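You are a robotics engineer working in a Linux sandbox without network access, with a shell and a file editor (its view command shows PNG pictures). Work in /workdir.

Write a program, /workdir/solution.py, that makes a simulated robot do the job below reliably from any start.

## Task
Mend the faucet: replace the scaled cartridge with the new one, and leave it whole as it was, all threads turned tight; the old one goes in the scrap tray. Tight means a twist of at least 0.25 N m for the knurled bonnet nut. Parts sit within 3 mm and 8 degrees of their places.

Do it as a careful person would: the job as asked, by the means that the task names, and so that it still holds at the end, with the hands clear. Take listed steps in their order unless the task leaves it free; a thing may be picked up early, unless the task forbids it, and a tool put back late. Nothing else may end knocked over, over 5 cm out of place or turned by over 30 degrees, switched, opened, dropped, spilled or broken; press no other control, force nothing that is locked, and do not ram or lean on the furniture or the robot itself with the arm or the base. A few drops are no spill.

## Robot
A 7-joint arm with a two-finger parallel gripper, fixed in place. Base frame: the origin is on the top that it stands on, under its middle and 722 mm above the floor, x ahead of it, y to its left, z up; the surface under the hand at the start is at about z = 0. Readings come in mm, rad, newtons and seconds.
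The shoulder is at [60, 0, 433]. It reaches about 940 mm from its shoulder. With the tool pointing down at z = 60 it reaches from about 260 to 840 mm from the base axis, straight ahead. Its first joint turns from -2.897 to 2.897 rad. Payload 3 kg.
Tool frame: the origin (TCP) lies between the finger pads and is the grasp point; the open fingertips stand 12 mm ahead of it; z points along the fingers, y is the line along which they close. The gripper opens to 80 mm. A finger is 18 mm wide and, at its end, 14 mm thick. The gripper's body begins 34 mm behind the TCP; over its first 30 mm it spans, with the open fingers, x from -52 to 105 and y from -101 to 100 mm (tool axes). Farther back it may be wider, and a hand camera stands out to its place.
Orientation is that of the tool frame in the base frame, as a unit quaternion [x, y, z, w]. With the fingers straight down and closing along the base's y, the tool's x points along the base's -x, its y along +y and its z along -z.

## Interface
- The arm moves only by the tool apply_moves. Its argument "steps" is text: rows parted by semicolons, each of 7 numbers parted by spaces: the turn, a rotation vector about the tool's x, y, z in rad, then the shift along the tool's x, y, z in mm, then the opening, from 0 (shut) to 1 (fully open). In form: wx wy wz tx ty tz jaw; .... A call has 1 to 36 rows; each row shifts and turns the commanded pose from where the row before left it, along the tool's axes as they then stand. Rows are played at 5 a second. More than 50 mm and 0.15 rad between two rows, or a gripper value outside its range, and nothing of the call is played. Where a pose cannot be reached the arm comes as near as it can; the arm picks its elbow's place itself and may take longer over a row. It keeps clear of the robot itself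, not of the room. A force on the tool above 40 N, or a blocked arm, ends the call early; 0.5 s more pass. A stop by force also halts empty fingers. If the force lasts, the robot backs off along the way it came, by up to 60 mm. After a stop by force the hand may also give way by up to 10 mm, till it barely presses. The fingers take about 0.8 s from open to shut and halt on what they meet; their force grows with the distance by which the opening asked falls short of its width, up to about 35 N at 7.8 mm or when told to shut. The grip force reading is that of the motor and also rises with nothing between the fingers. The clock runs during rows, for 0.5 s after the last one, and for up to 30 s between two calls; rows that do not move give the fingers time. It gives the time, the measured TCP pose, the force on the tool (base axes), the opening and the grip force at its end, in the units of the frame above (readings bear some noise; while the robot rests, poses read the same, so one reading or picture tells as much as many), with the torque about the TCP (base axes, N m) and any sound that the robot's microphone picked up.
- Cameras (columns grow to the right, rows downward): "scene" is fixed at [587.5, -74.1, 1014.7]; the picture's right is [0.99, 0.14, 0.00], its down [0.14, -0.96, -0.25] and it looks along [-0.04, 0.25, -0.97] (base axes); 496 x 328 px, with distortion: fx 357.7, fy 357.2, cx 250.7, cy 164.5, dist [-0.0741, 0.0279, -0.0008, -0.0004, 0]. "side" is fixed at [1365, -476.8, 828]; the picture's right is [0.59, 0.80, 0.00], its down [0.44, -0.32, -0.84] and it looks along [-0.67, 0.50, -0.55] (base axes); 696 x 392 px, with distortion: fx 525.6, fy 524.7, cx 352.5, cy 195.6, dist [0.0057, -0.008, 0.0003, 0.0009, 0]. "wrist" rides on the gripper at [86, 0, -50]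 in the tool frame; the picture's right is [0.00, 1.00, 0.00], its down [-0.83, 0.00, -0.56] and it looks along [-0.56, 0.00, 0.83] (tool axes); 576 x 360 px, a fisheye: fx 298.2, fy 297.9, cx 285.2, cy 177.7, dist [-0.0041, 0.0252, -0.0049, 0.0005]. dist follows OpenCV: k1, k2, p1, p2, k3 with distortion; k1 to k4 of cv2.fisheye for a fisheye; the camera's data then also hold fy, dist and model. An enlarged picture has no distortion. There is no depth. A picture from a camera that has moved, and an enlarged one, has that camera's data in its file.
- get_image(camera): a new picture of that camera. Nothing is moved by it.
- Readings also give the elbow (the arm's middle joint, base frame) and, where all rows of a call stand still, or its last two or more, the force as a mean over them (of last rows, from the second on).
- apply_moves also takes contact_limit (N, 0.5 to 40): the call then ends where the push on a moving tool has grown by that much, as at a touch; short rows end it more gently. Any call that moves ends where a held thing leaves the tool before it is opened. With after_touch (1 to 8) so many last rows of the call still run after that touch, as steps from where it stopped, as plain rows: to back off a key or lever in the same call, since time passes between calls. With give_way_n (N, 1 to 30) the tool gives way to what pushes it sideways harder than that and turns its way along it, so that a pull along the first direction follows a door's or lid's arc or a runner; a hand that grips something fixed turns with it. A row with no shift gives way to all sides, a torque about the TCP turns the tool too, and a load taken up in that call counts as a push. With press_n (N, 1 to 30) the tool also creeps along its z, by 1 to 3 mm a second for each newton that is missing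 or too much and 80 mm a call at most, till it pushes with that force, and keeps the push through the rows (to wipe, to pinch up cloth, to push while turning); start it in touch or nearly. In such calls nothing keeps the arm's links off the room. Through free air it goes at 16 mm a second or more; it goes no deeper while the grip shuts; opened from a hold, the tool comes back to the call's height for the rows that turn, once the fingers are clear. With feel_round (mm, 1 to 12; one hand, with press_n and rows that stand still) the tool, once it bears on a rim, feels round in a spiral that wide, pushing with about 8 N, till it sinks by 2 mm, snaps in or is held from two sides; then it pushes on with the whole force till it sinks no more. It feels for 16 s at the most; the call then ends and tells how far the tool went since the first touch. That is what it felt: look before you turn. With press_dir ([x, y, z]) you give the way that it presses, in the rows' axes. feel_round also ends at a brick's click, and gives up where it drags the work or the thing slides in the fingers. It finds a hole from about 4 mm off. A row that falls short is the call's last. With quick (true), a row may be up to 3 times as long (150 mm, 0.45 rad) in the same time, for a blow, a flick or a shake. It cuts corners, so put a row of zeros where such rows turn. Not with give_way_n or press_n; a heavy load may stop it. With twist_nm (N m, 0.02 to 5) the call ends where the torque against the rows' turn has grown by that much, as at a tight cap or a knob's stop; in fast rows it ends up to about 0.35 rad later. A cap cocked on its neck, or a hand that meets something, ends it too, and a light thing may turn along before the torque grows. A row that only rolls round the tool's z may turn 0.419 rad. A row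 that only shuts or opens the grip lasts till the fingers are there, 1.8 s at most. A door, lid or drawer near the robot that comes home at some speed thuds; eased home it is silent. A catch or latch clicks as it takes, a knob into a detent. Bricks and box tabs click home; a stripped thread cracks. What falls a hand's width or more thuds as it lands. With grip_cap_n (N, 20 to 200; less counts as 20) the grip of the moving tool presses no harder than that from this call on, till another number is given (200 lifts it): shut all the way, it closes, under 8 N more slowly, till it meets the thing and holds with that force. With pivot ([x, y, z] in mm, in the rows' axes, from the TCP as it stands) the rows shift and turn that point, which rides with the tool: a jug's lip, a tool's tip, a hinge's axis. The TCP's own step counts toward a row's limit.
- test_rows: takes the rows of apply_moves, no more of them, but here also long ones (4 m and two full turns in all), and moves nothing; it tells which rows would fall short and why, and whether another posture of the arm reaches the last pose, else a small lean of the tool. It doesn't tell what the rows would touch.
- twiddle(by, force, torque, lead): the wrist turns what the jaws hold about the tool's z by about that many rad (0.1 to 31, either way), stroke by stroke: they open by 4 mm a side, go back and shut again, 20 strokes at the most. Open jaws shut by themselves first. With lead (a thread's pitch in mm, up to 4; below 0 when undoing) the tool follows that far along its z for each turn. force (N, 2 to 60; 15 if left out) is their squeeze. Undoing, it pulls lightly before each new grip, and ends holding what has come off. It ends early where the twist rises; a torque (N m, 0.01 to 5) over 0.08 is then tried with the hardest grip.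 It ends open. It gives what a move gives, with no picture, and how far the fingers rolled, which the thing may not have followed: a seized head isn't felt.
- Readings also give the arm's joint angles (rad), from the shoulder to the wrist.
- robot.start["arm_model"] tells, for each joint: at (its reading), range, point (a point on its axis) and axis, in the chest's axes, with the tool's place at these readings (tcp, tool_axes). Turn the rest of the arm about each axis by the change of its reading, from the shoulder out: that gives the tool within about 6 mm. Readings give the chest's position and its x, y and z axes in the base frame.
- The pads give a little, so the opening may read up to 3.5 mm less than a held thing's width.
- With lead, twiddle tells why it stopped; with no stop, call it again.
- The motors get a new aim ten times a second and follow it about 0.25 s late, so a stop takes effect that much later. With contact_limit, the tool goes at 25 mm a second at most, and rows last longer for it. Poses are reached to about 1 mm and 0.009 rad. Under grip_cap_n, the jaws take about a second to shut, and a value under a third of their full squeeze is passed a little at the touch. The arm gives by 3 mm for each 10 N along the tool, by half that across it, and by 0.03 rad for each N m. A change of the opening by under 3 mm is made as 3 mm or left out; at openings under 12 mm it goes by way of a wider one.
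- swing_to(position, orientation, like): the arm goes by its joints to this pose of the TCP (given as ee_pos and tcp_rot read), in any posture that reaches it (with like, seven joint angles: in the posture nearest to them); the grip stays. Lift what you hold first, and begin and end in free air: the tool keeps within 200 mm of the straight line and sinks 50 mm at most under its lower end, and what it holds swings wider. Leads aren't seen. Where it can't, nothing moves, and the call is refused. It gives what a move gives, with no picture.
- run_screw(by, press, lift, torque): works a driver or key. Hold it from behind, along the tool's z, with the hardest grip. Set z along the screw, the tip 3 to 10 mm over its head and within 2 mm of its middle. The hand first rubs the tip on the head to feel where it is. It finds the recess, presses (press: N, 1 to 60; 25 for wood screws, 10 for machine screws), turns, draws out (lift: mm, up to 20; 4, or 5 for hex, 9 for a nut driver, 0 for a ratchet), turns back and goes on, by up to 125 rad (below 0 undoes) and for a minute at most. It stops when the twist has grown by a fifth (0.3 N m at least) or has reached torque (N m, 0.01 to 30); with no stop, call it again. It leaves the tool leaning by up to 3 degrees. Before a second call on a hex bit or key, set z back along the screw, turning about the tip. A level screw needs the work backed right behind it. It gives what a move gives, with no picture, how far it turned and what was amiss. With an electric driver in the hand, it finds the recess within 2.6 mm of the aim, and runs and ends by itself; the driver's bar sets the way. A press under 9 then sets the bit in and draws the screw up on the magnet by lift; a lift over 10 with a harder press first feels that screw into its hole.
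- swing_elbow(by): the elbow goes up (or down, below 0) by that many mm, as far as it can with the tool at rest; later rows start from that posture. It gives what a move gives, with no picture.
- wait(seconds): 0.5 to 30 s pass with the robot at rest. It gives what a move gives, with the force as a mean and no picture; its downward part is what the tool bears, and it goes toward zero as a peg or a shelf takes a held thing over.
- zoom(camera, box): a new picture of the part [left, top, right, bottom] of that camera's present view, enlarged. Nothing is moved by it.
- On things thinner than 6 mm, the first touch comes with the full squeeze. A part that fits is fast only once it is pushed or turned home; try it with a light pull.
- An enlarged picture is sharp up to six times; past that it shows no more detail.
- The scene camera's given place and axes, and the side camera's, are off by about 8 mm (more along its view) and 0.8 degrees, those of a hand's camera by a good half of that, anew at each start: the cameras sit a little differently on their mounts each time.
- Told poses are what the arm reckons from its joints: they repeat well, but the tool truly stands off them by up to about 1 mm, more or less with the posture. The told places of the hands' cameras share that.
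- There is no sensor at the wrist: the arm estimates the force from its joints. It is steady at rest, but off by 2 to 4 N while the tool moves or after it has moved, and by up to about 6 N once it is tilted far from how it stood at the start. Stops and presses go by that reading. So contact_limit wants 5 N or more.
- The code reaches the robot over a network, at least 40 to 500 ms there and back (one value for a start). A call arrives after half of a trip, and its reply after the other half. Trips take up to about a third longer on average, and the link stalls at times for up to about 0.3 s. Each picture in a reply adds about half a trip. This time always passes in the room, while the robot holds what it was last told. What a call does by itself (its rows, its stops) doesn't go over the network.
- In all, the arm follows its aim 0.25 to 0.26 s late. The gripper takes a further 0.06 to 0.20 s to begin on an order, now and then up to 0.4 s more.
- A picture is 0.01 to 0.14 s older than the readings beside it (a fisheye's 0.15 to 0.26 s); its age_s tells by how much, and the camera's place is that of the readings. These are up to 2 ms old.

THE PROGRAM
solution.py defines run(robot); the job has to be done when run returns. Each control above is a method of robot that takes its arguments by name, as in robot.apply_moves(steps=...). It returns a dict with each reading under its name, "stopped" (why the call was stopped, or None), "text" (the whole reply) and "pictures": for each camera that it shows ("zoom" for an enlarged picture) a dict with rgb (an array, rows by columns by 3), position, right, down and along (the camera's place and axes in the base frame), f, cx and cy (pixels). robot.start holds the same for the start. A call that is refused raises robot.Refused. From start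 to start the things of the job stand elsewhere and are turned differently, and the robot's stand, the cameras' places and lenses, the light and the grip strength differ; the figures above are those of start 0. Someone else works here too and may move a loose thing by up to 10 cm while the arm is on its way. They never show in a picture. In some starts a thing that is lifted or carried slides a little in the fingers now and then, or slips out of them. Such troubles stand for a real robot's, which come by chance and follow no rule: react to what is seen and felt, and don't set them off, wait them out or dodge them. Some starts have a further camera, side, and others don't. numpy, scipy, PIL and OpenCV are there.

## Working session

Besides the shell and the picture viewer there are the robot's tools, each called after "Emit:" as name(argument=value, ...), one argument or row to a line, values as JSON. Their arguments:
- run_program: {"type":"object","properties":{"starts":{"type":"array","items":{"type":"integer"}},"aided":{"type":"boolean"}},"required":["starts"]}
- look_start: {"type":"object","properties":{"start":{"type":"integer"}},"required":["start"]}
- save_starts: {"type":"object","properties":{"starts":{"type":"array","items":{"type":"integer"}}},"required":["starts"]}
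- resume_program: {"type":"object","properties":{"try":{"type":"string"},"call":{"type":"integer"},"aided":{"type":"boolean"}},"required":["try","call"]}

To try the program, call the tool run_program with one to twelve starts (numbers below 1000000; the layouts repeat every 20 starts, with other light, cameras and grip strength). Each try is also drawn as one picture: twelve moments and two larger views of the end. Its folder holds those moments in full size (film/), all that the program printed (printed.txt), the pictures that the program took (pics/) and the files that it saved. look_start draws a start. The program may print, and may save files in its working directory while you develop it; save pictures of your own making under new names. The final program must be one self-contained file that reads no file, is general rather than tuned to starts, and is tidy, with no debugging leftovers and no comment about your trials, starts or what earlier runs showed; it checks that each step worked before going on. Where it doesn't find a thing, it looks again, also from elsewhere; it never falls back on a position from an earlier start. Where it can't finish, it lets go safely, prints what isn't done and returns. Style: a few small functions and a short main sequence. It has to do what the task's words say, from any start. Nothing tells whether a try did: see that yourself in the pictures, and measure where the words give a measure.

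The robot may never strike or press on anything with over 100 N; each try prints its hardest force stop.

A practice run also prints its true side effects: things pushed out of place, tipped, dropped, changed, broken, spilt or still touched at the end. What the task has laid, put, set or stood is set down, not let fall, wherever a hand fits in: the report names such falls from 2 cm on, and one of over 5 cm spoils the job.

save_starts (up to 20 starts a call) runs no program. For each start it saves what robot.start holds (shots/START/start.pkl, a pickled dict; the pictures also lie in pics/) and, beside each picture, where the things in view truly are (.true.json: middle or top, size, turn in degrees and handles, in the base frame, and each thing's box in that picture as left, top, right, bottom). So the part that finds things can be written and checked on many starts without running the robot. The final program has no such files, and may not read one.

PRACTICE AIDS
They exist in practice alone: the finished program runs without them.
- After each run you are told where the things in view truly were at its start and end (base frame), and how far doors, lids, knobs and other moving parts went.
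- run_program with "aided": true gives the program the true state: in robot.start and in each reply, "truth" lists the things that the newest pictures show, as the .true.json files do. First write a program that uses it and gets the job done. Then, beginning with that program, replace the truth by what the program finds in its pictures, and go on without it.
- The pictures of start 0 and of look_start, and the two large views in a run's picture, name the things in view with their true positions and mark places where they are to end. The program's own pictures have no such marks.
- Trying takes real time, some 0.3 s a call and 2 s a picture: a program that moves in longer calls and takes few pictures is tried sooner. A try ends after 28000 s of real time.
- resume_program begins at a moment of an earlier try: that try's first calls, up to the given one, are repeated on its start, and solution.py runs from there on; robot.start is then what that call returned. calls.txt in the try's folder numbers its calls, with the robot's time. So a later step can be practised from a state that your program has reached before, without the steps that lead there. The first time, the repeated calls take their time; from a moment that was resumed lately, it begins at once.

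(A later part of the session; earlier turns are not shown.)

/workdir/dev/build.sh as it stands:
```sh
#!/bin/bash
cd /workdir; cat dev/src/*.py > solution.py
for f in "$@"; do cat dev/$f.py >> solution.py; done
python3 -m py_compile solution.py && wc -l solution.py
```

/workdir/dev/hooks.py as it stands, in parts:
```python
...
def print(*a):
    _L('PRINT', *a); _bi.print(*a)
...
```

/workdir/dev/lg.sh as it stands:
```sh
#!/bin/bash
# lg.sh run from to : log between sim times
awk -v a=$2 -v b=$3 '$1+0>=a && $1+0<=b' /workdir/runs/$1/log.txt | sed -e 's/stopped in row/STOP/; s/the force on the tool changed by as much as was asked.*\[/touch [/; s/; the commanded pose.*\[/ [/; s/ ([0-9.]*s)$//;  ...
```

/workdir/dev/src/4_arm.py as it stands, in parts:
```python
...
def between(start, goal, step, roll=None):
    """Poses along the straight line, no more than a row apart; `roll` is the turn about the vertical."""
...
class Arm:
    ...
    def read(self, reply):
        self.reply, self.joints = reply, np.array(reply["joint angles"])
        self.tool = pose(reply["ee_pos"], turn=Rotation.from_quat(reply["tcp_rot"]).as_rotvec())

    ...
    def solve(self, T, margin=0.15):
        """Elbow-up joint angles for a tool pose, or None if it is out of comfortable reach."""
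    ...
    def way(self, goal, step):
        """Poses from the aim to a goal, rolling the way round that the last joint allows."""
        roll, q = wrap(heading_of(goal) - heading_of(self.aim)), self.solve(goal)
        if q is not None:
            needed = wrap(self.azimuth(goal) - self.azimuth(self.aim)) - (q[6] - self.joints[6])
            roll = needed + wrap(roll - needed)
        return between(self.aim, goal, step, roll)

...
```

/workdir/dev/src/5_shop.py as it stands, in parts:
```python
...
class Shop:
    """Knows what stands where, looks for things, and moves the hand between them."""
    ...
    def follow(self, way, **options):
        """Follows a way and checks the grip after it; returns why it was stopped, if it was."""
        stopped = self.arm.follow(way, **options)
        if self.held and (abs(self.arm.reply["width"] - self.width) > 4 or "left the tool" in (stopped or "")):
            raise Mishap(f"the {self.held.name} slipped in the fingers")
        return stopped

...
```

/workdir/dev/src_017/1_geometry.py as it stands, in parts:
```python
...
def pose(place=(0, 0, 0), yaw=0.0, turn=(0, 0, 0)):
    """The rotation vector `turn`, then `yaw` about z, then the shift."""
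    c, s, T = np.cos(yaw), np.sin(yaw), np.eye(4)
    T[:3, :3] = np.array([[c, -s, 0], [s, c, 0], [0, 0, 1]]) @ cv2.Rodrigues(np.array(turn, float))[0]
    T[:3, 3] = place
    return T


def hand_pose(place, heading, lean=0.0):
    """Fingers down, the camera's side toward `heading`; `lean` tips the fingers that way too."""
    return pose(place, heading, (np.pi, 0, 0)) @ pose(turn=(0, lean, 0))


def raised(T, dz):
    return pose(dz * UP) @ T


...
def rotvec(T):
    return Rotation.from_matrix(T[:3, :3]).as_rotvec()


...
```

```bash
cd /workdir; dev/lg.sh 019_start42 218 300 180;  dev/lg.sh 019_start42 505 560 180
```

```text
 219.7 c87 travel [256.7, 491.6, 152.1] h-76 l0 q[1.1, 0.5, 0.1, 2.3, -0.1, 0.4, -0.5]
 221.9 c90 refine scaled cartridge n1 p1 [256.9, 491.3, 66.1] y43.9 t0.1 q0.77
 226.4 c92   > {'contact_limit': 8} [256.6, 491.8, 111.3] h-76 l0 w39.5 F [0.4, -2.1, 0.2] T [0.26, 0.01, -0.04]  []
 227.7 c93 take scaled cartridge w23.0 hold [0.8, 0.2, 45.7] h-120 l-0 hand [257.4, 492.1, 111.8] h-76 l-0 goal [462.2, 668.6, 4.2] y30.0 t0.0
 232.2 c95   > {} [324.5, 550.2, 118.2] h-81 l0 w0.0 F [-1.6, -1.4, -0.1] T [0.17, -0.24, -0.18] STOP 7: the held thing left the tool ['heard: thud']
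 232.2 c95 PRINT Mishap: the scaled cartridge slipped in the fingers.
 238.5 c99 travel [462.6, 625.8, 229.9] h-90 l0 q[0.9, 0.8, 0.1, 1.3, -0.1, 1.0, -0.5]
 238.5 c100 refine scrap tray n1 p1 [461.5, 667.9, 1.4] y45.2 t1.6 q0.86
 242.3 c101 travel [504.2, 668.7, 230.8] h0 l0 q[0.9, 1.2, 0.3, 0.7, -0.3, 1.3, -2.1]
 242.3 c102 refine scrap tray n5 p2 [462.2, 670.1, -1.2] y45.4 t1.4 q0.83
 242.3 c102 refine scrap tray n1 p2 [462.3, 670.1, -1.1] y45.3 t1.2 q0.83
 242.3 c102 refine scrap tray n1 p2 [462.1, 670.1, -1.3] y44.8 t0.0 q0.81
 245.9 c103 travel [353.3, 499.1, 246.5] h-60 l0 q[0.8, 0.4, 0.2, 2.1, -0.1, 0.7, -1.0]
 245.9 c104 refine scaled cartridge n1 p1 [323.4, 548.9, 72.7] y36.0 t2.3 q0.01
 245.9 c104 refine scaled cartridge n8 p1 [315.0, 532.8, 15.7] y-139.8 t0.8 q0.71
 245.9 c104 spot scaled cartridge
 248.2 c105 travel [326.8, 513.4, 205.7] h-60 l0 q[0.9, 0.4, 0.2, 2.1, -0.2, 0.6, -0.9]
 251.9 c107 travel [295.9, 521.1, 205.7] h-150 l0 q[1.2, 0.4, -0.1, 2.1, 0.1, 0.6, 0.6]
 251.9 c108 refine scaled cartridge n5 p2 [314.2, 534.1, 14.2] y-141.4 t0.6 q0.72
 251.9 c108 refine scaled cartridge n12 p2 [314.2, 534.1, 14.2] y39.4 t0.6 q0.74
 251.9 c108 refine scaled cartridge n1 p2 [314.6, 534.3, 14.0] y39.7 t0.0 q0.74
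 256.6 c109 travel [315.1, 535.7, 102.9] h-110 l10 q[1.1, 0.7, 0.0, 1.9, -0.1, 0.7, -0.0]
 256.6 c110 refine scaled cartridge n1 p1 [314.4, 534.2, 14.0] y39.5 t0.0 q0.76
 260.6 c112   > {'contact_limit': 8} [314.8, 535.6, 63.8] h-110 l10 w39.2 F [0.2, -0.4, -0.5] T [0.04, -0.1, -0.24]  []
 262.1 c113 take scaled cartridge w23.0 hold [1.3, 1.0, 50.0] h-150 l10 hand [314.8, 535.7, 64.0] h-110 l10 goal [462.1, 670.1, 2.4] y120.0 t0.0
 266.7 c115   > {} [412.4, 626.4, 97.4] h-56 l10 w0.0 F [-0.7, -0.9, -1.0] T [0.11, -0.28, -0.22] STOP 8: the held thing left the tool []
 266.7 c115 PRINT Mishap: the scaled cartridge slipped in the fingers.
 272.7 c119 travel [483.9, 633.2, 228.1] h-60 l0 q[0.8, 0.9, 0.2, 1.2, -0.2, 1.0, -1.0]
 272.7 c120 refine scrap tray n1 p1 [462.6, 667.2, 2.4] y44.8 t1.6 q0.90
 276.5 c121 travel [425.3, 645.7, 231.8] h-150 l0 q[1.1, 0.8, -0.0, 1.3, 0.0, 1.0, 0.5]
 276.5 c122 refine scrap tray n5 p2 [462.1, 667.7, 1.5] y44.9 t1.1 q0.88
 276.5 c122 refine scrap tray n1 p2 [462.1, 667.8, 1.4] y44.9 t1.0 q0.88
 276.5 c122 refine scrap tray n1 p2 [462.3, 668.1, 0.8] y45.0 t0.0 q0.88
 279.6 c123 travel [413.6, 566.9, 246.5] h-90 l0 q[0.9, 0.6, 0.1, 1.7, -0.1, 0.8, -0.5]
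 279.6 c124 refine scaled cartridge n1 p1 [412.6, 623.7, 46.5] y91.6 t1.7 q0.07
 279.6 c124 refine scaled cartridge n8 p1 [388.9, 606.0, 1.6] y79.6 t0.5 q0.76
 279.6 c124 spot scaled cartridge
 281.9 c125 travel [389.3, 583.3, 191.6] h-90 l0 q[0.9, 0.7, 0.1, 1.7, -0.1, 0.7, -0.4]
 285.7 c127 travel [411.5, 606.2, 191.6] h0 l0 q[0.7, 0.8, 0.4, 1.6, -0.4, 0.9, -1.9]
 285.7 c128 refine scaled cartridge n5 p2 [388.9, 606.2, 0.2] y80.2 t0.3 q0.78
 285.7 c128 refine scaled cartridge n12 p2 [388.9, 606.2, 0.2] y80.1 t0.3 q0.77
 285.7 c128 refine scaled cartridge n1 p2 [389.0, 606.1, 0.2] y80.0 t0.0 q0.76
 292.2 c129 travel [389.1, 606.1, 86.2] h-130 l0 q[1.1, 0.9, -0.0, 1.6, 0.0, 0.6, 0.2]
 294.4 c132 refine scaled cartridge n1 p1 [388.9, 606.1, 0.2] y80.1 t0.0 q0.75
 298.4 c134   > {'contact_limit': 8} [389.0, 605.5, 46.8] h-130 l-0 w38.6 F [-0.8, -0.9, 1.0] T [0.14, -0.11, -0.05]  []
 299.8 c135 take scaled cartridge w23.0 hold [-0.5, -0.1, 46.8] h150 l-0 hand [388.9, 605.6, 47.0] h-130 l-0 goal [462.3, 668.0, 4.5] y120.0 t0.0
 506.1 c229 travel [383.2, 269.2, 247.2] h-120 l0 q[1.1, -0.0, -0.4, 2.7, -0.0, 0.5, -0.3]
 506.1 c230 refine lever n5 p2 [406.8, 311.5, -0.3] y29.6 t0.5 q0.71
 506.1 c230 refine lever n1 p2 [406.8, 311.5, -0.3] y29.6 t0.5 q0.71
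 506.1 c230 refine lever n1 p2 [406.9, 311.6, -0.4] y29.6 t0.0 q0.70
 509.9 c231 travel [406.9, 311.6, 54.6] h-90 l0 q[0.9, 0.7, -0.1, 2.4, 0.3, 0.1, -1.1]
 512.1 c234 refine lever n1 p1 [407.0, 312.0, -0.3] y29.9 t0.1 q0.63
 516.2 c236   > {'contact_limit': 8} [406.6, 312.3, 14.2] h-90 l-0 w59.9 F [-1.3, -1.7, -1.1] T [0.16, -0.21, -0.25]  []
 518.0 c237 take lever w44.0 hold [-0.0, 0.3, 14.7] h-120 l-0 hand [406.8, 312.3, 14.4] h-90 l-0 goal [257.1, 491.7, 112.2] y44.4 t0.0
 521.9 c239   > {} [360.0, 368.2, 79.2] h-86 l-0 w0.0 F [-0.7, -0.6, -0.9] T [0.09, -0.2, -0.06] STOP 4: the held thing left the tool []
 521.9 c239 PRINT Mishap: the lever slipped in the fingers.
 527.8 c243 travel [360.6, 309.8, 246.5] h-90 l0 q[1.1, 0.0, -0.3, 2.6, 0.0, 0.5, -0.8]
 527.8 c244 refine lever n1 p1 [360.3, 368.3, 64.3] y33.1 t2.0 q0.06
 527.8 c244 refine lever n8 p1 [385.1, 338.5, -5.8] y35.5 t5.9 q0.61
 527.8 c244 spot lever
 531.1 c245 travel [387.4, 290.7, 241.2] h-90 l0 q[1.0, 0.0, -0.3, 2.6, 0.0, 0.5, -0.9]
 534.9 c247 travel [435.6, 339.7, 241.2] h0 l0 q[0.9, 0.2, -0.2, 2.4, 0.1, 0.6, -2.5]
 534.9 c248 refine lever n5 p2 [387.2, 337.3, -1.1] y35.5 t0.9 q0.68
 534.9 c248 refine lever n1 p2 [387.1, 337.3, -1.4] y35.3 t1.1 q0.68
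 534.9 c248 refine lever n1 p2 [387.0, 337.4, -1.2] y35.1 t0.0 q0.66
 539.4 c249 travel [387.0, 337.4, 53.8] h-85 l0 q[1.1, 0.7, -0.2, 2.3, 0.6, 0.2, -1.3]
 541.6 c252 refine lever n1 p1 [387.1, 337.8, -1.2] y35.3 t0.0 q0.64
 545.7 c254   > {'contact_limit': 8} [387.3, 338.1, 13.9] h-84 l0 w59.6 F [-0.2, -0.4, -0.3] T [0.16, -0.08, -0.13]  []
 547.5 c255 take lever w44.0 hold [0.3, 0.1, 14.9] h-120 l-0 hand [387.3, 338.1, 13.7] h-84 l0 goal [257.1, 491.7, 112.2] y44.4 t0.0
 553.7 c257 travel [257.2, 492.0, 153.1] h-75 l-0 q[1.6, 0.5, -0.4, 2.3, 0.4, 0.4, -0.9]
 555.9 c260 refine lever n3 p1 [257.3, 492.4, 139.4] y44.9 t0.1 q0.63
 555.9 c260 refine faucet n1 p1 [256.8, 491.6, 0.2] y44.9 t0.0 q0.62
 559.9 c263 line_up hold [0.5, -0.4, 13.8] h-120 l-0 goal [257.4, 491.6, 126.0] h-76 l-0
```

```bash
cd /workdir; dev/lg.sh 019_start45 245 291 180;  grep "refine new" runs/019_start45/log.txt | tail -1; for s in 41 42 43 44 45 46; do grep "refine new" runs/019_start$s/log.txt | tail -6 | awk '{printf "%s %s %s | ", $11,$12,$13}'; echo; done; dev/lg.sh 019_start41 230 262 150
```

```text
 247.5 c111 swing_elbow [338.4, -317.9, 345.8] w 79.8 elbow [6.9, -38.1, 752.9] [-0.2, -0.4, -0.6, 2.7, -1.0, 0.8, -0.8] None []
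 248.8 c111 travel [585.2, -314.4, 183.5] h-90 l0 q[-0.2, -0.4, -0.6, 2.7, -1.0, 0.8, -0.8]
 248.8 c112 refine new cartridge n1 p1 [581.8, -288.2, 1.0] y74.0 t0.6 q0.82
 252.3 c113 travel [557.7, -289.2, 191.1] h-180 l0 q[-0.3, -0.4, -0.4, 2.7, -0.9, 0.8, 0.9]
 252.3 c114 refine new cartridge n5 p2 [584.7, -287.5, -3.5] y70.0 t0.6 q0.72
 252.3 c114 refine new cartridge n12 p2 [584.6, -287.5, -3.4] y69.9 t0.6 q0.72
 252.3 c114 refine new cartridge n1 p2 [584.6, -287.4, -3.1] y66.7 t0.0 q0.70
 256.1 c115 travel [584.6, -287.4, 82.9] h157 l0 q[-0.4, 0.0, -0.4, 2.6, -1.1, 0.5, 1.4]
 260.0 c118 refine new cartridge n1 p1 [584.1, -288.9, -3.1] y66.8 t0.1 q0.55
 264.2 c120   > {'contact_limit': 8} [584.0, -289.4, 42.7] h156 l-0 w39.5 F [-0.1, -0.3, 0.8] T [0.18, 0.05, 0.12]  []
 265.8 c121 take new cartridge w33.6 hold [-0.3, 0.1, 45.8] h90 l-0 hand [583.9, -289.3, 42.7] h156 l-0 goal [463.9, -201.1, 66.3] y135.0 t0.0
 271.4 c124 swing_elbow [463.9, -201.3, 146.4] w 33.6 elbow [189.9, -145.1, 695.0] [-1.0, 0.4, 0.5, 2.5, -0.6, 0.3, -0.8] None []
 272.4 c124 travel [464.1, -201.3, 147.1] h-135 l-0 q[-1.0, 0.4, 0.5, 2.5, -0.6, 0.3, -0.8]
 274.4 c127 refine new cartridge n3 p1 [464.3, -201.5, 104.7] y135.0 t0.6 q0.81
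 274.4 c127 refine faucet n1 p1 [463.9, -201.0, 0.6] y135.0 t0.1 q0.71
 277.7 c130 line_up hold [-0.6, -0.5, 42.4] h90 l-0 goal [464.6, -201.1, 108.6] h-135 l-0
 281.7 c131   > {'contact_limit': 10} [464.5, -200.8, 108.8] h-135 l-0 w33.6 F [-0.6, -0.5, -0.1] T [0.14, -0.1, 0.2] STOP 17: touch []
 286.3 c134 travel [443.5, -213.6, 256.5] h-150 l0 q[-1.2, -0.0, 0.7, 2.6, 0.0, 0.5, -1.0]
 286.3 c135 refine new cartridge n1 p1 [462.4, -202.3, 68.6] y139.4 t0.6 q0.86
 289.7 c136 travel [449.7, -181.9, 258.7] h120 l0 q[-1.1, -0.0, 0.7, 2.6, 0.0, 0.5, 0.6]
 289.7 c137 refine new cartridge n5 p2 [464.1, -201.4, 66.1] y140.8 t0.4 q0.79
 289.7 c137 refine new cartridge n12 p2 [464.1, -201.4, 66.1] y140.8 t0.4 q0.79
 289.7 c137 refine new cartridge n1 p2 [464.0, -201.2, 66.2] y140.6 t0.0 q0.78
 289.7 c137 check_seated new cartridge [ 0.11 65.6 ]
 425.5 c179 refine new cartridge n1 p2 [463.8, -201.1, 66.3] y141.5 t0.0 q0.57 (0.0s)
y90.9 t0.5 q0.75 | y92.1 t0.7 q0.81 | y92.2 t0.3 q0.80 | y92.2 t0.3 q0.79 | y92.2 t0.0 q0.79 | y90.4 t0.0 q0.61 | 
y44.8 t0.2 q0.78 | y41.9 t0.5 q0.80 | y43.3 t0.1 q0.74 | y43.4 t0.3 q0.73 | y43.3 t0.0 q0.74 | y44.4 t0.0 q0.55 | 
y-135.3 t0.1 q0.79 | y-135.5 t0.4 q0.82 | y-136.1 t0.2 q0.77 | y-136.1 t0.2 q0.77 | y-135.9 t0.0 q0.77 | y-133.9 t0.0 q0.55 | 
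y45.1 t0.7 q0.82 | y44.6 t0.3 q0.80 | y44.9 t0.4 q0.80 | y46.0 t0.2 q0.79 | y46.0 t0.0 q0.79 | y43.8 t0.0 q0.53 | 
y135.0 t0.6 q0.81 | y139.4 t0.6 q0.86 | y140.8 t0.4 q0.79 | y140.8 t0.4 q0.79 | y140.6 t0.0 q0.78 | y141.5 t0.0 q0.57 | 
y46.4 t0.4 q0.81 | y42.6 t0.2 q0.84 | y42.8 t0.1 q0.81 | y42.8 t0.1 q0.80 | y42.7 t0.0 q0.80 | y42.6 t0.0 q0.56 | 
 236.4 c108 travel [284.8, 241.9, 189.1] h-180 l11 q[1.2, -0.0, -0.4, 2.8, 0.3, 0.5, 0.5]
 236.4 c109 refine new cartridge n1 p1 [272.6, 244.0, 1.8] y-102.1 t0.3 q0.78
 239.8 c110 travel [272.9, 255.0, 193.2] h-90 l11 q[1.2, -0.0, -0.3, 2.8, -0.3, 0.5, -0.4]
 239.8 c111 refine new cartridge n5 p2 [272.8, 244.0, 1.2] y-102.2 t0.2 q0.79
 239.8 c111 refine new cartridge n12 p2 [272.8, 244.0, 1.1] y-102.2 t0.2 q0.79
 239.8 c111 refine new cartridge n1 p2 [272.9, 244.1, 1.1] y-102.1 t0.0 q0.78
 245.1 c112 travel [274.4, 244.6, 90.0] h-162 l10 q[1.0, 0.4, -0.1, 2.7, 0.7, 0.2, -0.1]
 247.1 c115 refine new cartridge n1 p1 [272.9, 244.2, 1.1] y-102.1 t0.0 q0.01
 247.1 c115 PRINT Mishap: the new cartridge has been moved.
 250.1 c116 travel [273.3, 234.8, 253.4] h-90 l11 q[1.3, -0.3, -0.4, 2.9, -0.4, 0.7, -0.4]
 250.1 c117 refine new cartridge n1 p1 [273.8, 245.1, 2.6] y-94.0 t1.9 q0.01
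 250.1 c117 refine new cartridge n8 p1 [246.6, 298.1, -0.3] y-103.4 t0.3 q0.83
 250.1 c117 spot new cartridge
 252.3 c118 travel [247.0, 309.2, 191.0] h-90 l11 q[1.4, 0.1, -0.3, 2.7, -0.1, 0.5, -0.4]
 255.9 c120 travel [270.6, 298.6, 189.7] h0 l0 q[1.2, 0.0, -0.2, 2.8, 0.0, 0.3, -2.2]
 255.9 c121 refine new cartridge n5 p2 [246.8, 298.1, 0.5] y-104.4 t0.4 q0.81
 255.9 c121 refine new cartridge n12 p2 [246.8, 298.1, 0.5] y-104.4 t0.4 q0.81
 255.9 c121 refine new cartridge n1 p2 [247.0, 298.2, 0.6] y-103.6 t0.0 q0.80
 260.1 c122 travel [247.0, 298.2, 86.6] h16 l-0 q[1.0, 0.4, 0.0, 2.8, 0.2, -0.1, -2.6]
```

```bash
cd /workdir; dev/lg.sh 019_start45 205 249 180; sed -n 100,118p runs/019_start45/calls.txt | tr '\n' ';'; grep "spot\|refine" runs/019_start45/log.txt | grep "leaf\|carton" | cut -c1-120
```

```text
 214.1 c90 swing_elbow [466.6, -199.4, 154.2] w 80.1 elbow [242.0, -121.0, 675.8] [2.4, -0.5, -2.8, 2.2, -0.6, 1.0, -0.2] None []
 215.3 c90 travel [467.9, -199.8, 154.1] h-164 l30 q[2.4, -0.5, -2.8, 2.2, -0.6, 1.0, -0.2]
 217.3 c93 refine scaled cartridge n1 p1 [464.0, -200.5, 66.4] y136.1 t0.0 q0.76
 220.9 c95   > {'contact_limit': 8} [469.1, -199.3, 114.4] h-164 l30 w38.5 F [0.2, 0.5, -0.4] T [0.03, 0.27, 0.16]  []
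 222.3 c96 take scaled cartridge w22.8 hold [-3.0, -4.1, 48.0] h60 l30 hand [469.0, -199.6, 114.4] h-164 l30 goal [286.8, 2.6, 4.0] y150.0 t0.0
 228.2 c99 swing_elbow [291.7, 4.3, 91.7] w 22.8 elbow [246.1, -72.0, 691.0] [2.6, -0.4, -2.6, 2.8, -0.9, 0.6, 0.3] None []
 229.4 c99 travel [291.5, 4.6, 92.0] h-150 l30 q[2.6, -0.4, -2.6, 2.8, -0.9, 0.6, 0.3]
 229.4 c100 refine scrap tray n1 p1 [286.8, 3.0, 0.3] y-44.9 t0.0 q0.95
 230.6 c102 swing_elbow [292.4, 4.8, 71.0] w 22.8 elbow [267.9, -74.0, 674.0] [2.6, -0.5, -2.7, 2.7, -0.9, 0.6, 0.3] None []
 231.6 c102 travel [291.5, 4.6, 72.0] h-150 l30 q[2.6, -0.5, -2.7, 2.7, -0.9, 0.6, 0.3]
 234.3 c103   > {'contact_limit': 6} [292.1, 4.6, 52.5] h-150 l29 w22.8 F [1.6, -0.4, -0.2] T [0.24, 0.27, -0.18] STOP 10: touch []
 238.9 c106 travel [334.9, 28.9, 187.6] h-150 l26 q[1.7, -0.1, -1.6, 2.8, -0.4, 0.8, -0.0]
 238.9 c107 refine scaled cartridge n1 p1 [287.6, 2.9, 6.5] y149.9 t0.9 q0.85
 242.8 c108 travel [337.1, -81.0, 168.9] h-60 l-26 q[0.9, -0.2, -1.2, 3.0, -0.8, 0.2, -0.7]
 242.8 c109 refine scaled cartridge n5 p2 [287.6, 1.8, 4.0] y149.9 t0.6 q0.77
 242.8 c109 refine scaled cartridge n12 p2 [287.6, 1.9, 4.0] y150.0 t0.6 q0.77
 242.8 c109 refine scaled cartridge n1 p2 [287.6, 2.1, 4.1] y150.1 t0.0 q0.74
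 242.8 c109 refine scrap tray n1 p2 [287.0, 2.6, -0.1] y-44.9 t0.0 q0.84
 247.5 c111 swing_elbow [338.4, -317.9, 345.8] w 79.8 elbow [6.9, -38.1, 752.9] [-0.2, -0.4, -0.6, 2.7, -1.0, 0.8, -0.8] None []
 248.8 c111 travel [585.2, -314.4, 183.5] h-90 l0 q[-0.2, -0.4, -0.6, 2.7, -1.0, 0.8, -0.8]
 248.8 c112 refine new cartridge n1 p1 [581.8, -288.2, 1.0] y74.0 t0.6 q0.82
100 229.5 s zoom;101 230.6 s apply_moves;102 231.6 s swing_elbow;103 234.3 s apply_moves;104 235.4 s apply_moves;105 237.0 s apply_moves;106 238.9 s apply_moves;107 239.0 s zoom;108 242.8 s apply_moves;109 242.9 s zoom;110 247.5 s apply_moves;111 248.8 s swing_elbow;112 248.9 s zoom;113 252.3 s apply_moves;114 252.4 s zoom;115 256.1 s apply_moves;116 259.1 s apply_moves;117 260.0 s apply_moves;118 260.1 s zoom;  45.2 c21 refine leaflet n24 p3 [346.9, -481.7, -2.7] y132.5 t0.8 q0.75 (1.2s)
  45.2 c21 spot leaflet (3.1s)
  45.2 c21 refine carton n24 p3 [356.5, 236.1, -7.6] y-35.8 t0.1 q0.75 (1.0s)
  45.2 c21 spot carton (2.8s)
```

View /workdir/runs/019_start45/film.png

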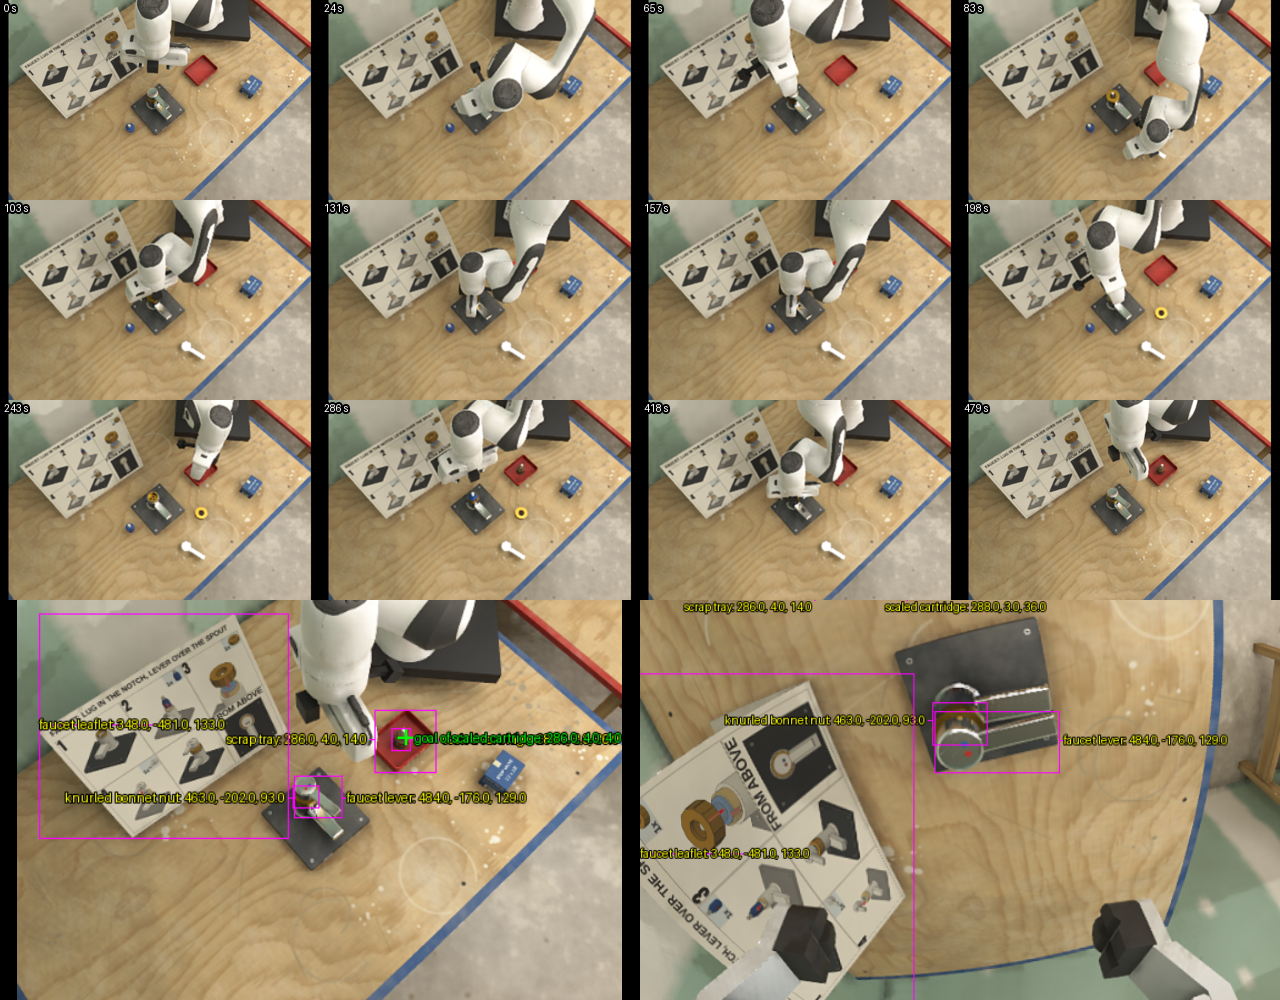

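```bash
cd /workdir/dev; cat > exp.py <<'E'

def run(robot):
    shop=Shop(robot); arm=shop.arm
    def rep(tag): print(tag, np.round(arm.tool[:3,3]), np.round(arm.aim[:3,3]), round(np.degrees(norm(rotvec(inv(arm.tool)@arm.aim))),1), np.round(arm.joints,1), arm.reply['clock'], arm.reply['stopped'])
    T=hand_pose((450,100,400),-2.0,0.3); q=arm.solve(T)
    arm.read(robot.swing_to(position=T[:3,3].tolist(),orientation=Rotation.from_matrix(T[:3,:3]).as_quat().tolist(),like=q.tolist())); arm.aim=T; rep('swing'); print(q.round(1))
    arm.follow([T],still=2); rep('still')
    T=hand_pose((550,-100,400),2.5,0.3); q=arm.solve(T)
    arm.read(robot.swing_to(position=T[:3,3].tolist(),orientation=Rotation.from_matrix(T[:3,:3]).as_quat().tolist(),like=q.tolist())); arm.aim=T; rep('swing'); print(q.round(1))
    T=hand_pose((260,-60,200),-1.0,-0.45)
    w=arm.way(T,25)
    rows = [[*rotvec(d), *d[:3, 3]] for d in (inv(a) @ b for a, b in zip(w, w[1:]))]
    r=robot.test_rows(steps=";".join(" ".join(f"{v:.5f}" for v in (*row, 1)) for row in rows)); print({k:v for k,v in r.items()})
    arm.follow(w,still=1); rep('short'); print(arm.reply['text']); print(list(arm.reply))
    arm.follow([arm.aim],still=2); rep('still')
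    arm.follow(between(arm.tool,raised(arm.tool,60),20),still=2); rep('up')
E
./build.sh exp
```

```text
1069 solution.py
```

Emit:
run_program(
  starts=[0],
)

```text
start 0: the program ran to its end; ended at 15 s after 7 calls; force stops 0; side effects: none; picture: runs/020_start0/film.png
truly, at the start (base frame, mm): new cartridge middle [348.0, 300.0, 32.0], turned -127.0 degrees; knurled bonnet nut middle [530.0, 165.0, 93.0], turned 0.0 degrees; faucet lever middle [530.0, 132.0, 129.0], turned 0.0 degrees; scrap tray top [800.0, 145.0, 4.0], turned 0.0 degrees; faucet leaflet middle [533.0, 495.0, 133.0], turned -9.0 degrees
truly, at the end (base frame, mm): new cartridge middle [348.0, 300.0, 32.0], turned -127.0 degrees; knurled bonnet nut middle [530.0, 165.0, 93.0], turned 0.0 degrees; faucet lever middle [530.0, 132.0, 129.0], turned 0.0 degrees; scaled cartridge middle [530.0, 163.0, 98.0], turned 0.0 degrees; scrap tray top [800.0, 145.0, 4.0], turned 0.0 degrees
swing [450. 100. 400.] [450. 100. 400.] 0.1 [ 0.4 -0.3 -0.   2.4 -0.2  1.2 -0.7] 3.1 None
[ 0.4 -0.3 -0.   2.4 -0.2  1.2 -0.7]
still [450. 100. 400.] [450. 100. 400.] 0.3 [ 0.4 -0.3 -0.   2.4 -0.2  1.2 -0.7] 4.1 None
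swing [ 550. -101.  400.] [ 550. -100.  400.] 0.1 [-0.1  0.1 -0.1  2.   0.1  1.3  0.3] 6.2 None
[-0.3  0.   0.   2.   0.1  1.3  0.4]
{'stopped': None, 'text': 'every row is in reach', 'every row is in reach': '', 'pictures': {}}
short [260. -60. 200.] [260. -60. 200.] 0.2 [ 0.6 -0.7 -1.4  3.  -0.7  0.9 -2.1] 12.3 None
clock: 12.3
ee_pos: [260.0, -60.2, 200.4]
tcp_rot: [0.855, -0.467, -0.196, -0.109]
ft_force: [-0.9, -2.0, -0.2]
torque: [0.21, -0.14, 0.02]
width: 80.0
grip_force: 0.1
joint angles: [0.597, -0.702, -1.447, 3.025, -0.721, 0.885, -2.14]
elbow: [-55.8, -177.7, 681.0]
joints allow a turn about the tool's z of: [4.189, 0.0]
chest position: [0.1, 0.0, 433.0]
chest axes: [[1.0, 0.0, 0.0], [0.0, 1.0, 0.0], [0.0, 0.0, 1.0]]
['stopped', 'text', 'clock', 'ee_pos', 'tcp_rot', 'ft_force', 'torque', 'width', 'grip_force', 'joint angles', 'elbow', "joints allow a turn about the tool's z of", 'chest position', 'chest axes', 'pictures']
still [260. -60. 200.] [260. -60. 200.] 0.3 [ 0.6 -0.7 -1.4  3.  -0.7  0.9 -2.1] 13.3 None
up [260. -60. 261.] [260. -60. 260.] 0.0 [ 0.4 -0.9 -1.2  3.  -0.6  1.2 -2.1] 15.1 None
```

```bash
cd /workdir/dev; cat > exp.py <<'E'

def run(robot):
    shop=Shop(robot); arm=shop.arm
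    def rep(tag): print(tag, np.round(arm.tool[:3,3]), np.round(arm.aim[:3,3]), round(np.degrees(norm(rotvec(inv(arm.tool)@arm.aim))),1), np.round(arm.joints,1), arm.reply['clock'], arm.reply['stopped'])
    for T in (hand_pose((900,-100,400),-2.0,0.0), hand_pose((200,-60,220),-1.0,-0.6)):
        print(arm.solve(T))
        arm.follow(arm.way(T,35),still=1); rep('short'); print([l for l in arm.reply['text'].split('\n')[7:] if not l.startswith(('chest','elbow','joint a'))])
        arm.follow([arm.aim],still=2); rep('still')
        arm.follow(between(arm.tool,pose((0,40,0))@arm.tool,20),still=2); rep('side')
        arm.follow(arm.way(hand_pose((500,0,350),-2.0,0.0),35),still=1); rep('back')
        arm.aim=arm.tool
E
./build.sh exp
```

```text
1064 solution.py
```

Emit:
run_program(
  starts=[0],
)

```text
start 0: the program ran to its end; ended at 21 s after 8 calls; force stops 0; side effects: none; picture: runs/021_start0/film.png
truly, at the start (base frame, mm): new cartridge middle [348.0, 300.0, 32.0], turned -127.0 degrees; knurled bonnet nut middle [530.0, 165.0, 93.0], turned 0.0 degrees; faucet lever middle [530.0, 132.0, 129.0], turned 0.0 degrees; scrap tray top [800.0, 145.0, 4.0], turned 0.0 degrees; faucet leaflet middle [533.0, 495.0, 133.0], turned -9.0 degrees
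truly, at the end (base frame, mm): new cartridge middle [348.0, 300.0, 32.0], turned -127.0 degrees; knurled bonnet nut middle [530.0, 165.0, 93.0], turned 0.0 degrees; faucet lever middle [530.0, 132.0, 129.0], turned 0.0 degrees; scrap tray top [800.0, 145.0, 4.0], turned 0.0 degrees
None
short [845. -59. 393.] [ 900. -100.  400.] 6.2 [ 0.   1.1 -0.3  0.5  0.3  1.6 -1.2] 5.2 None
['out of reach, approached as far as the arm can: row 21 (row 21: the arm is stretched; short by 34.0 mm and 0.052 rad)', "joints allow a turn about the tool's z of: [3.316, -2.443]"]
still [845. -59. 393.] [ 900. -100.  400.] 6.2 [ 0.   1.1 -0.3  0.5  0.3  1.6 -1.2] 6.2 None
side [845. -19. 393.] [845. -19. 393.] 0.1 [ 0.1  1.  -0.3  0.6  0.2  1.5 -1.1] 7.7 None
back [500.  -2. 350.] [500.   0. 350.] 0.2 [ 0.4 -0.2 -0.4  2.5 -0.1  0.8 -1.1] 10.7 None
None
short [200. -60. 222.] [200. -60. 220.] 0.4 [-1.6 -0.9  1.3  3.   1.   1.5 -3.5] 15.4 None
["joints allow a turn about the tool's z of: [5.76, 0.0]"]
still [200. -60. 222.] [200. -60. 220.] 0.4 [-1.6 -0.9  1.3  3.   1.   1.5 -3.5] 16.4 None
side [202. -34. 221.] [200. -20. 222.] 0.1 [-1.6 -1.5  1.5  3.   1.2  2.  -3.6] 17.5 None
back [502. -14. 349.] [500.   0. 350.] 0.4 [-1.6 -1.4  1.3  2.4  1.3  1.7 -2. ] 20.7 None
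```

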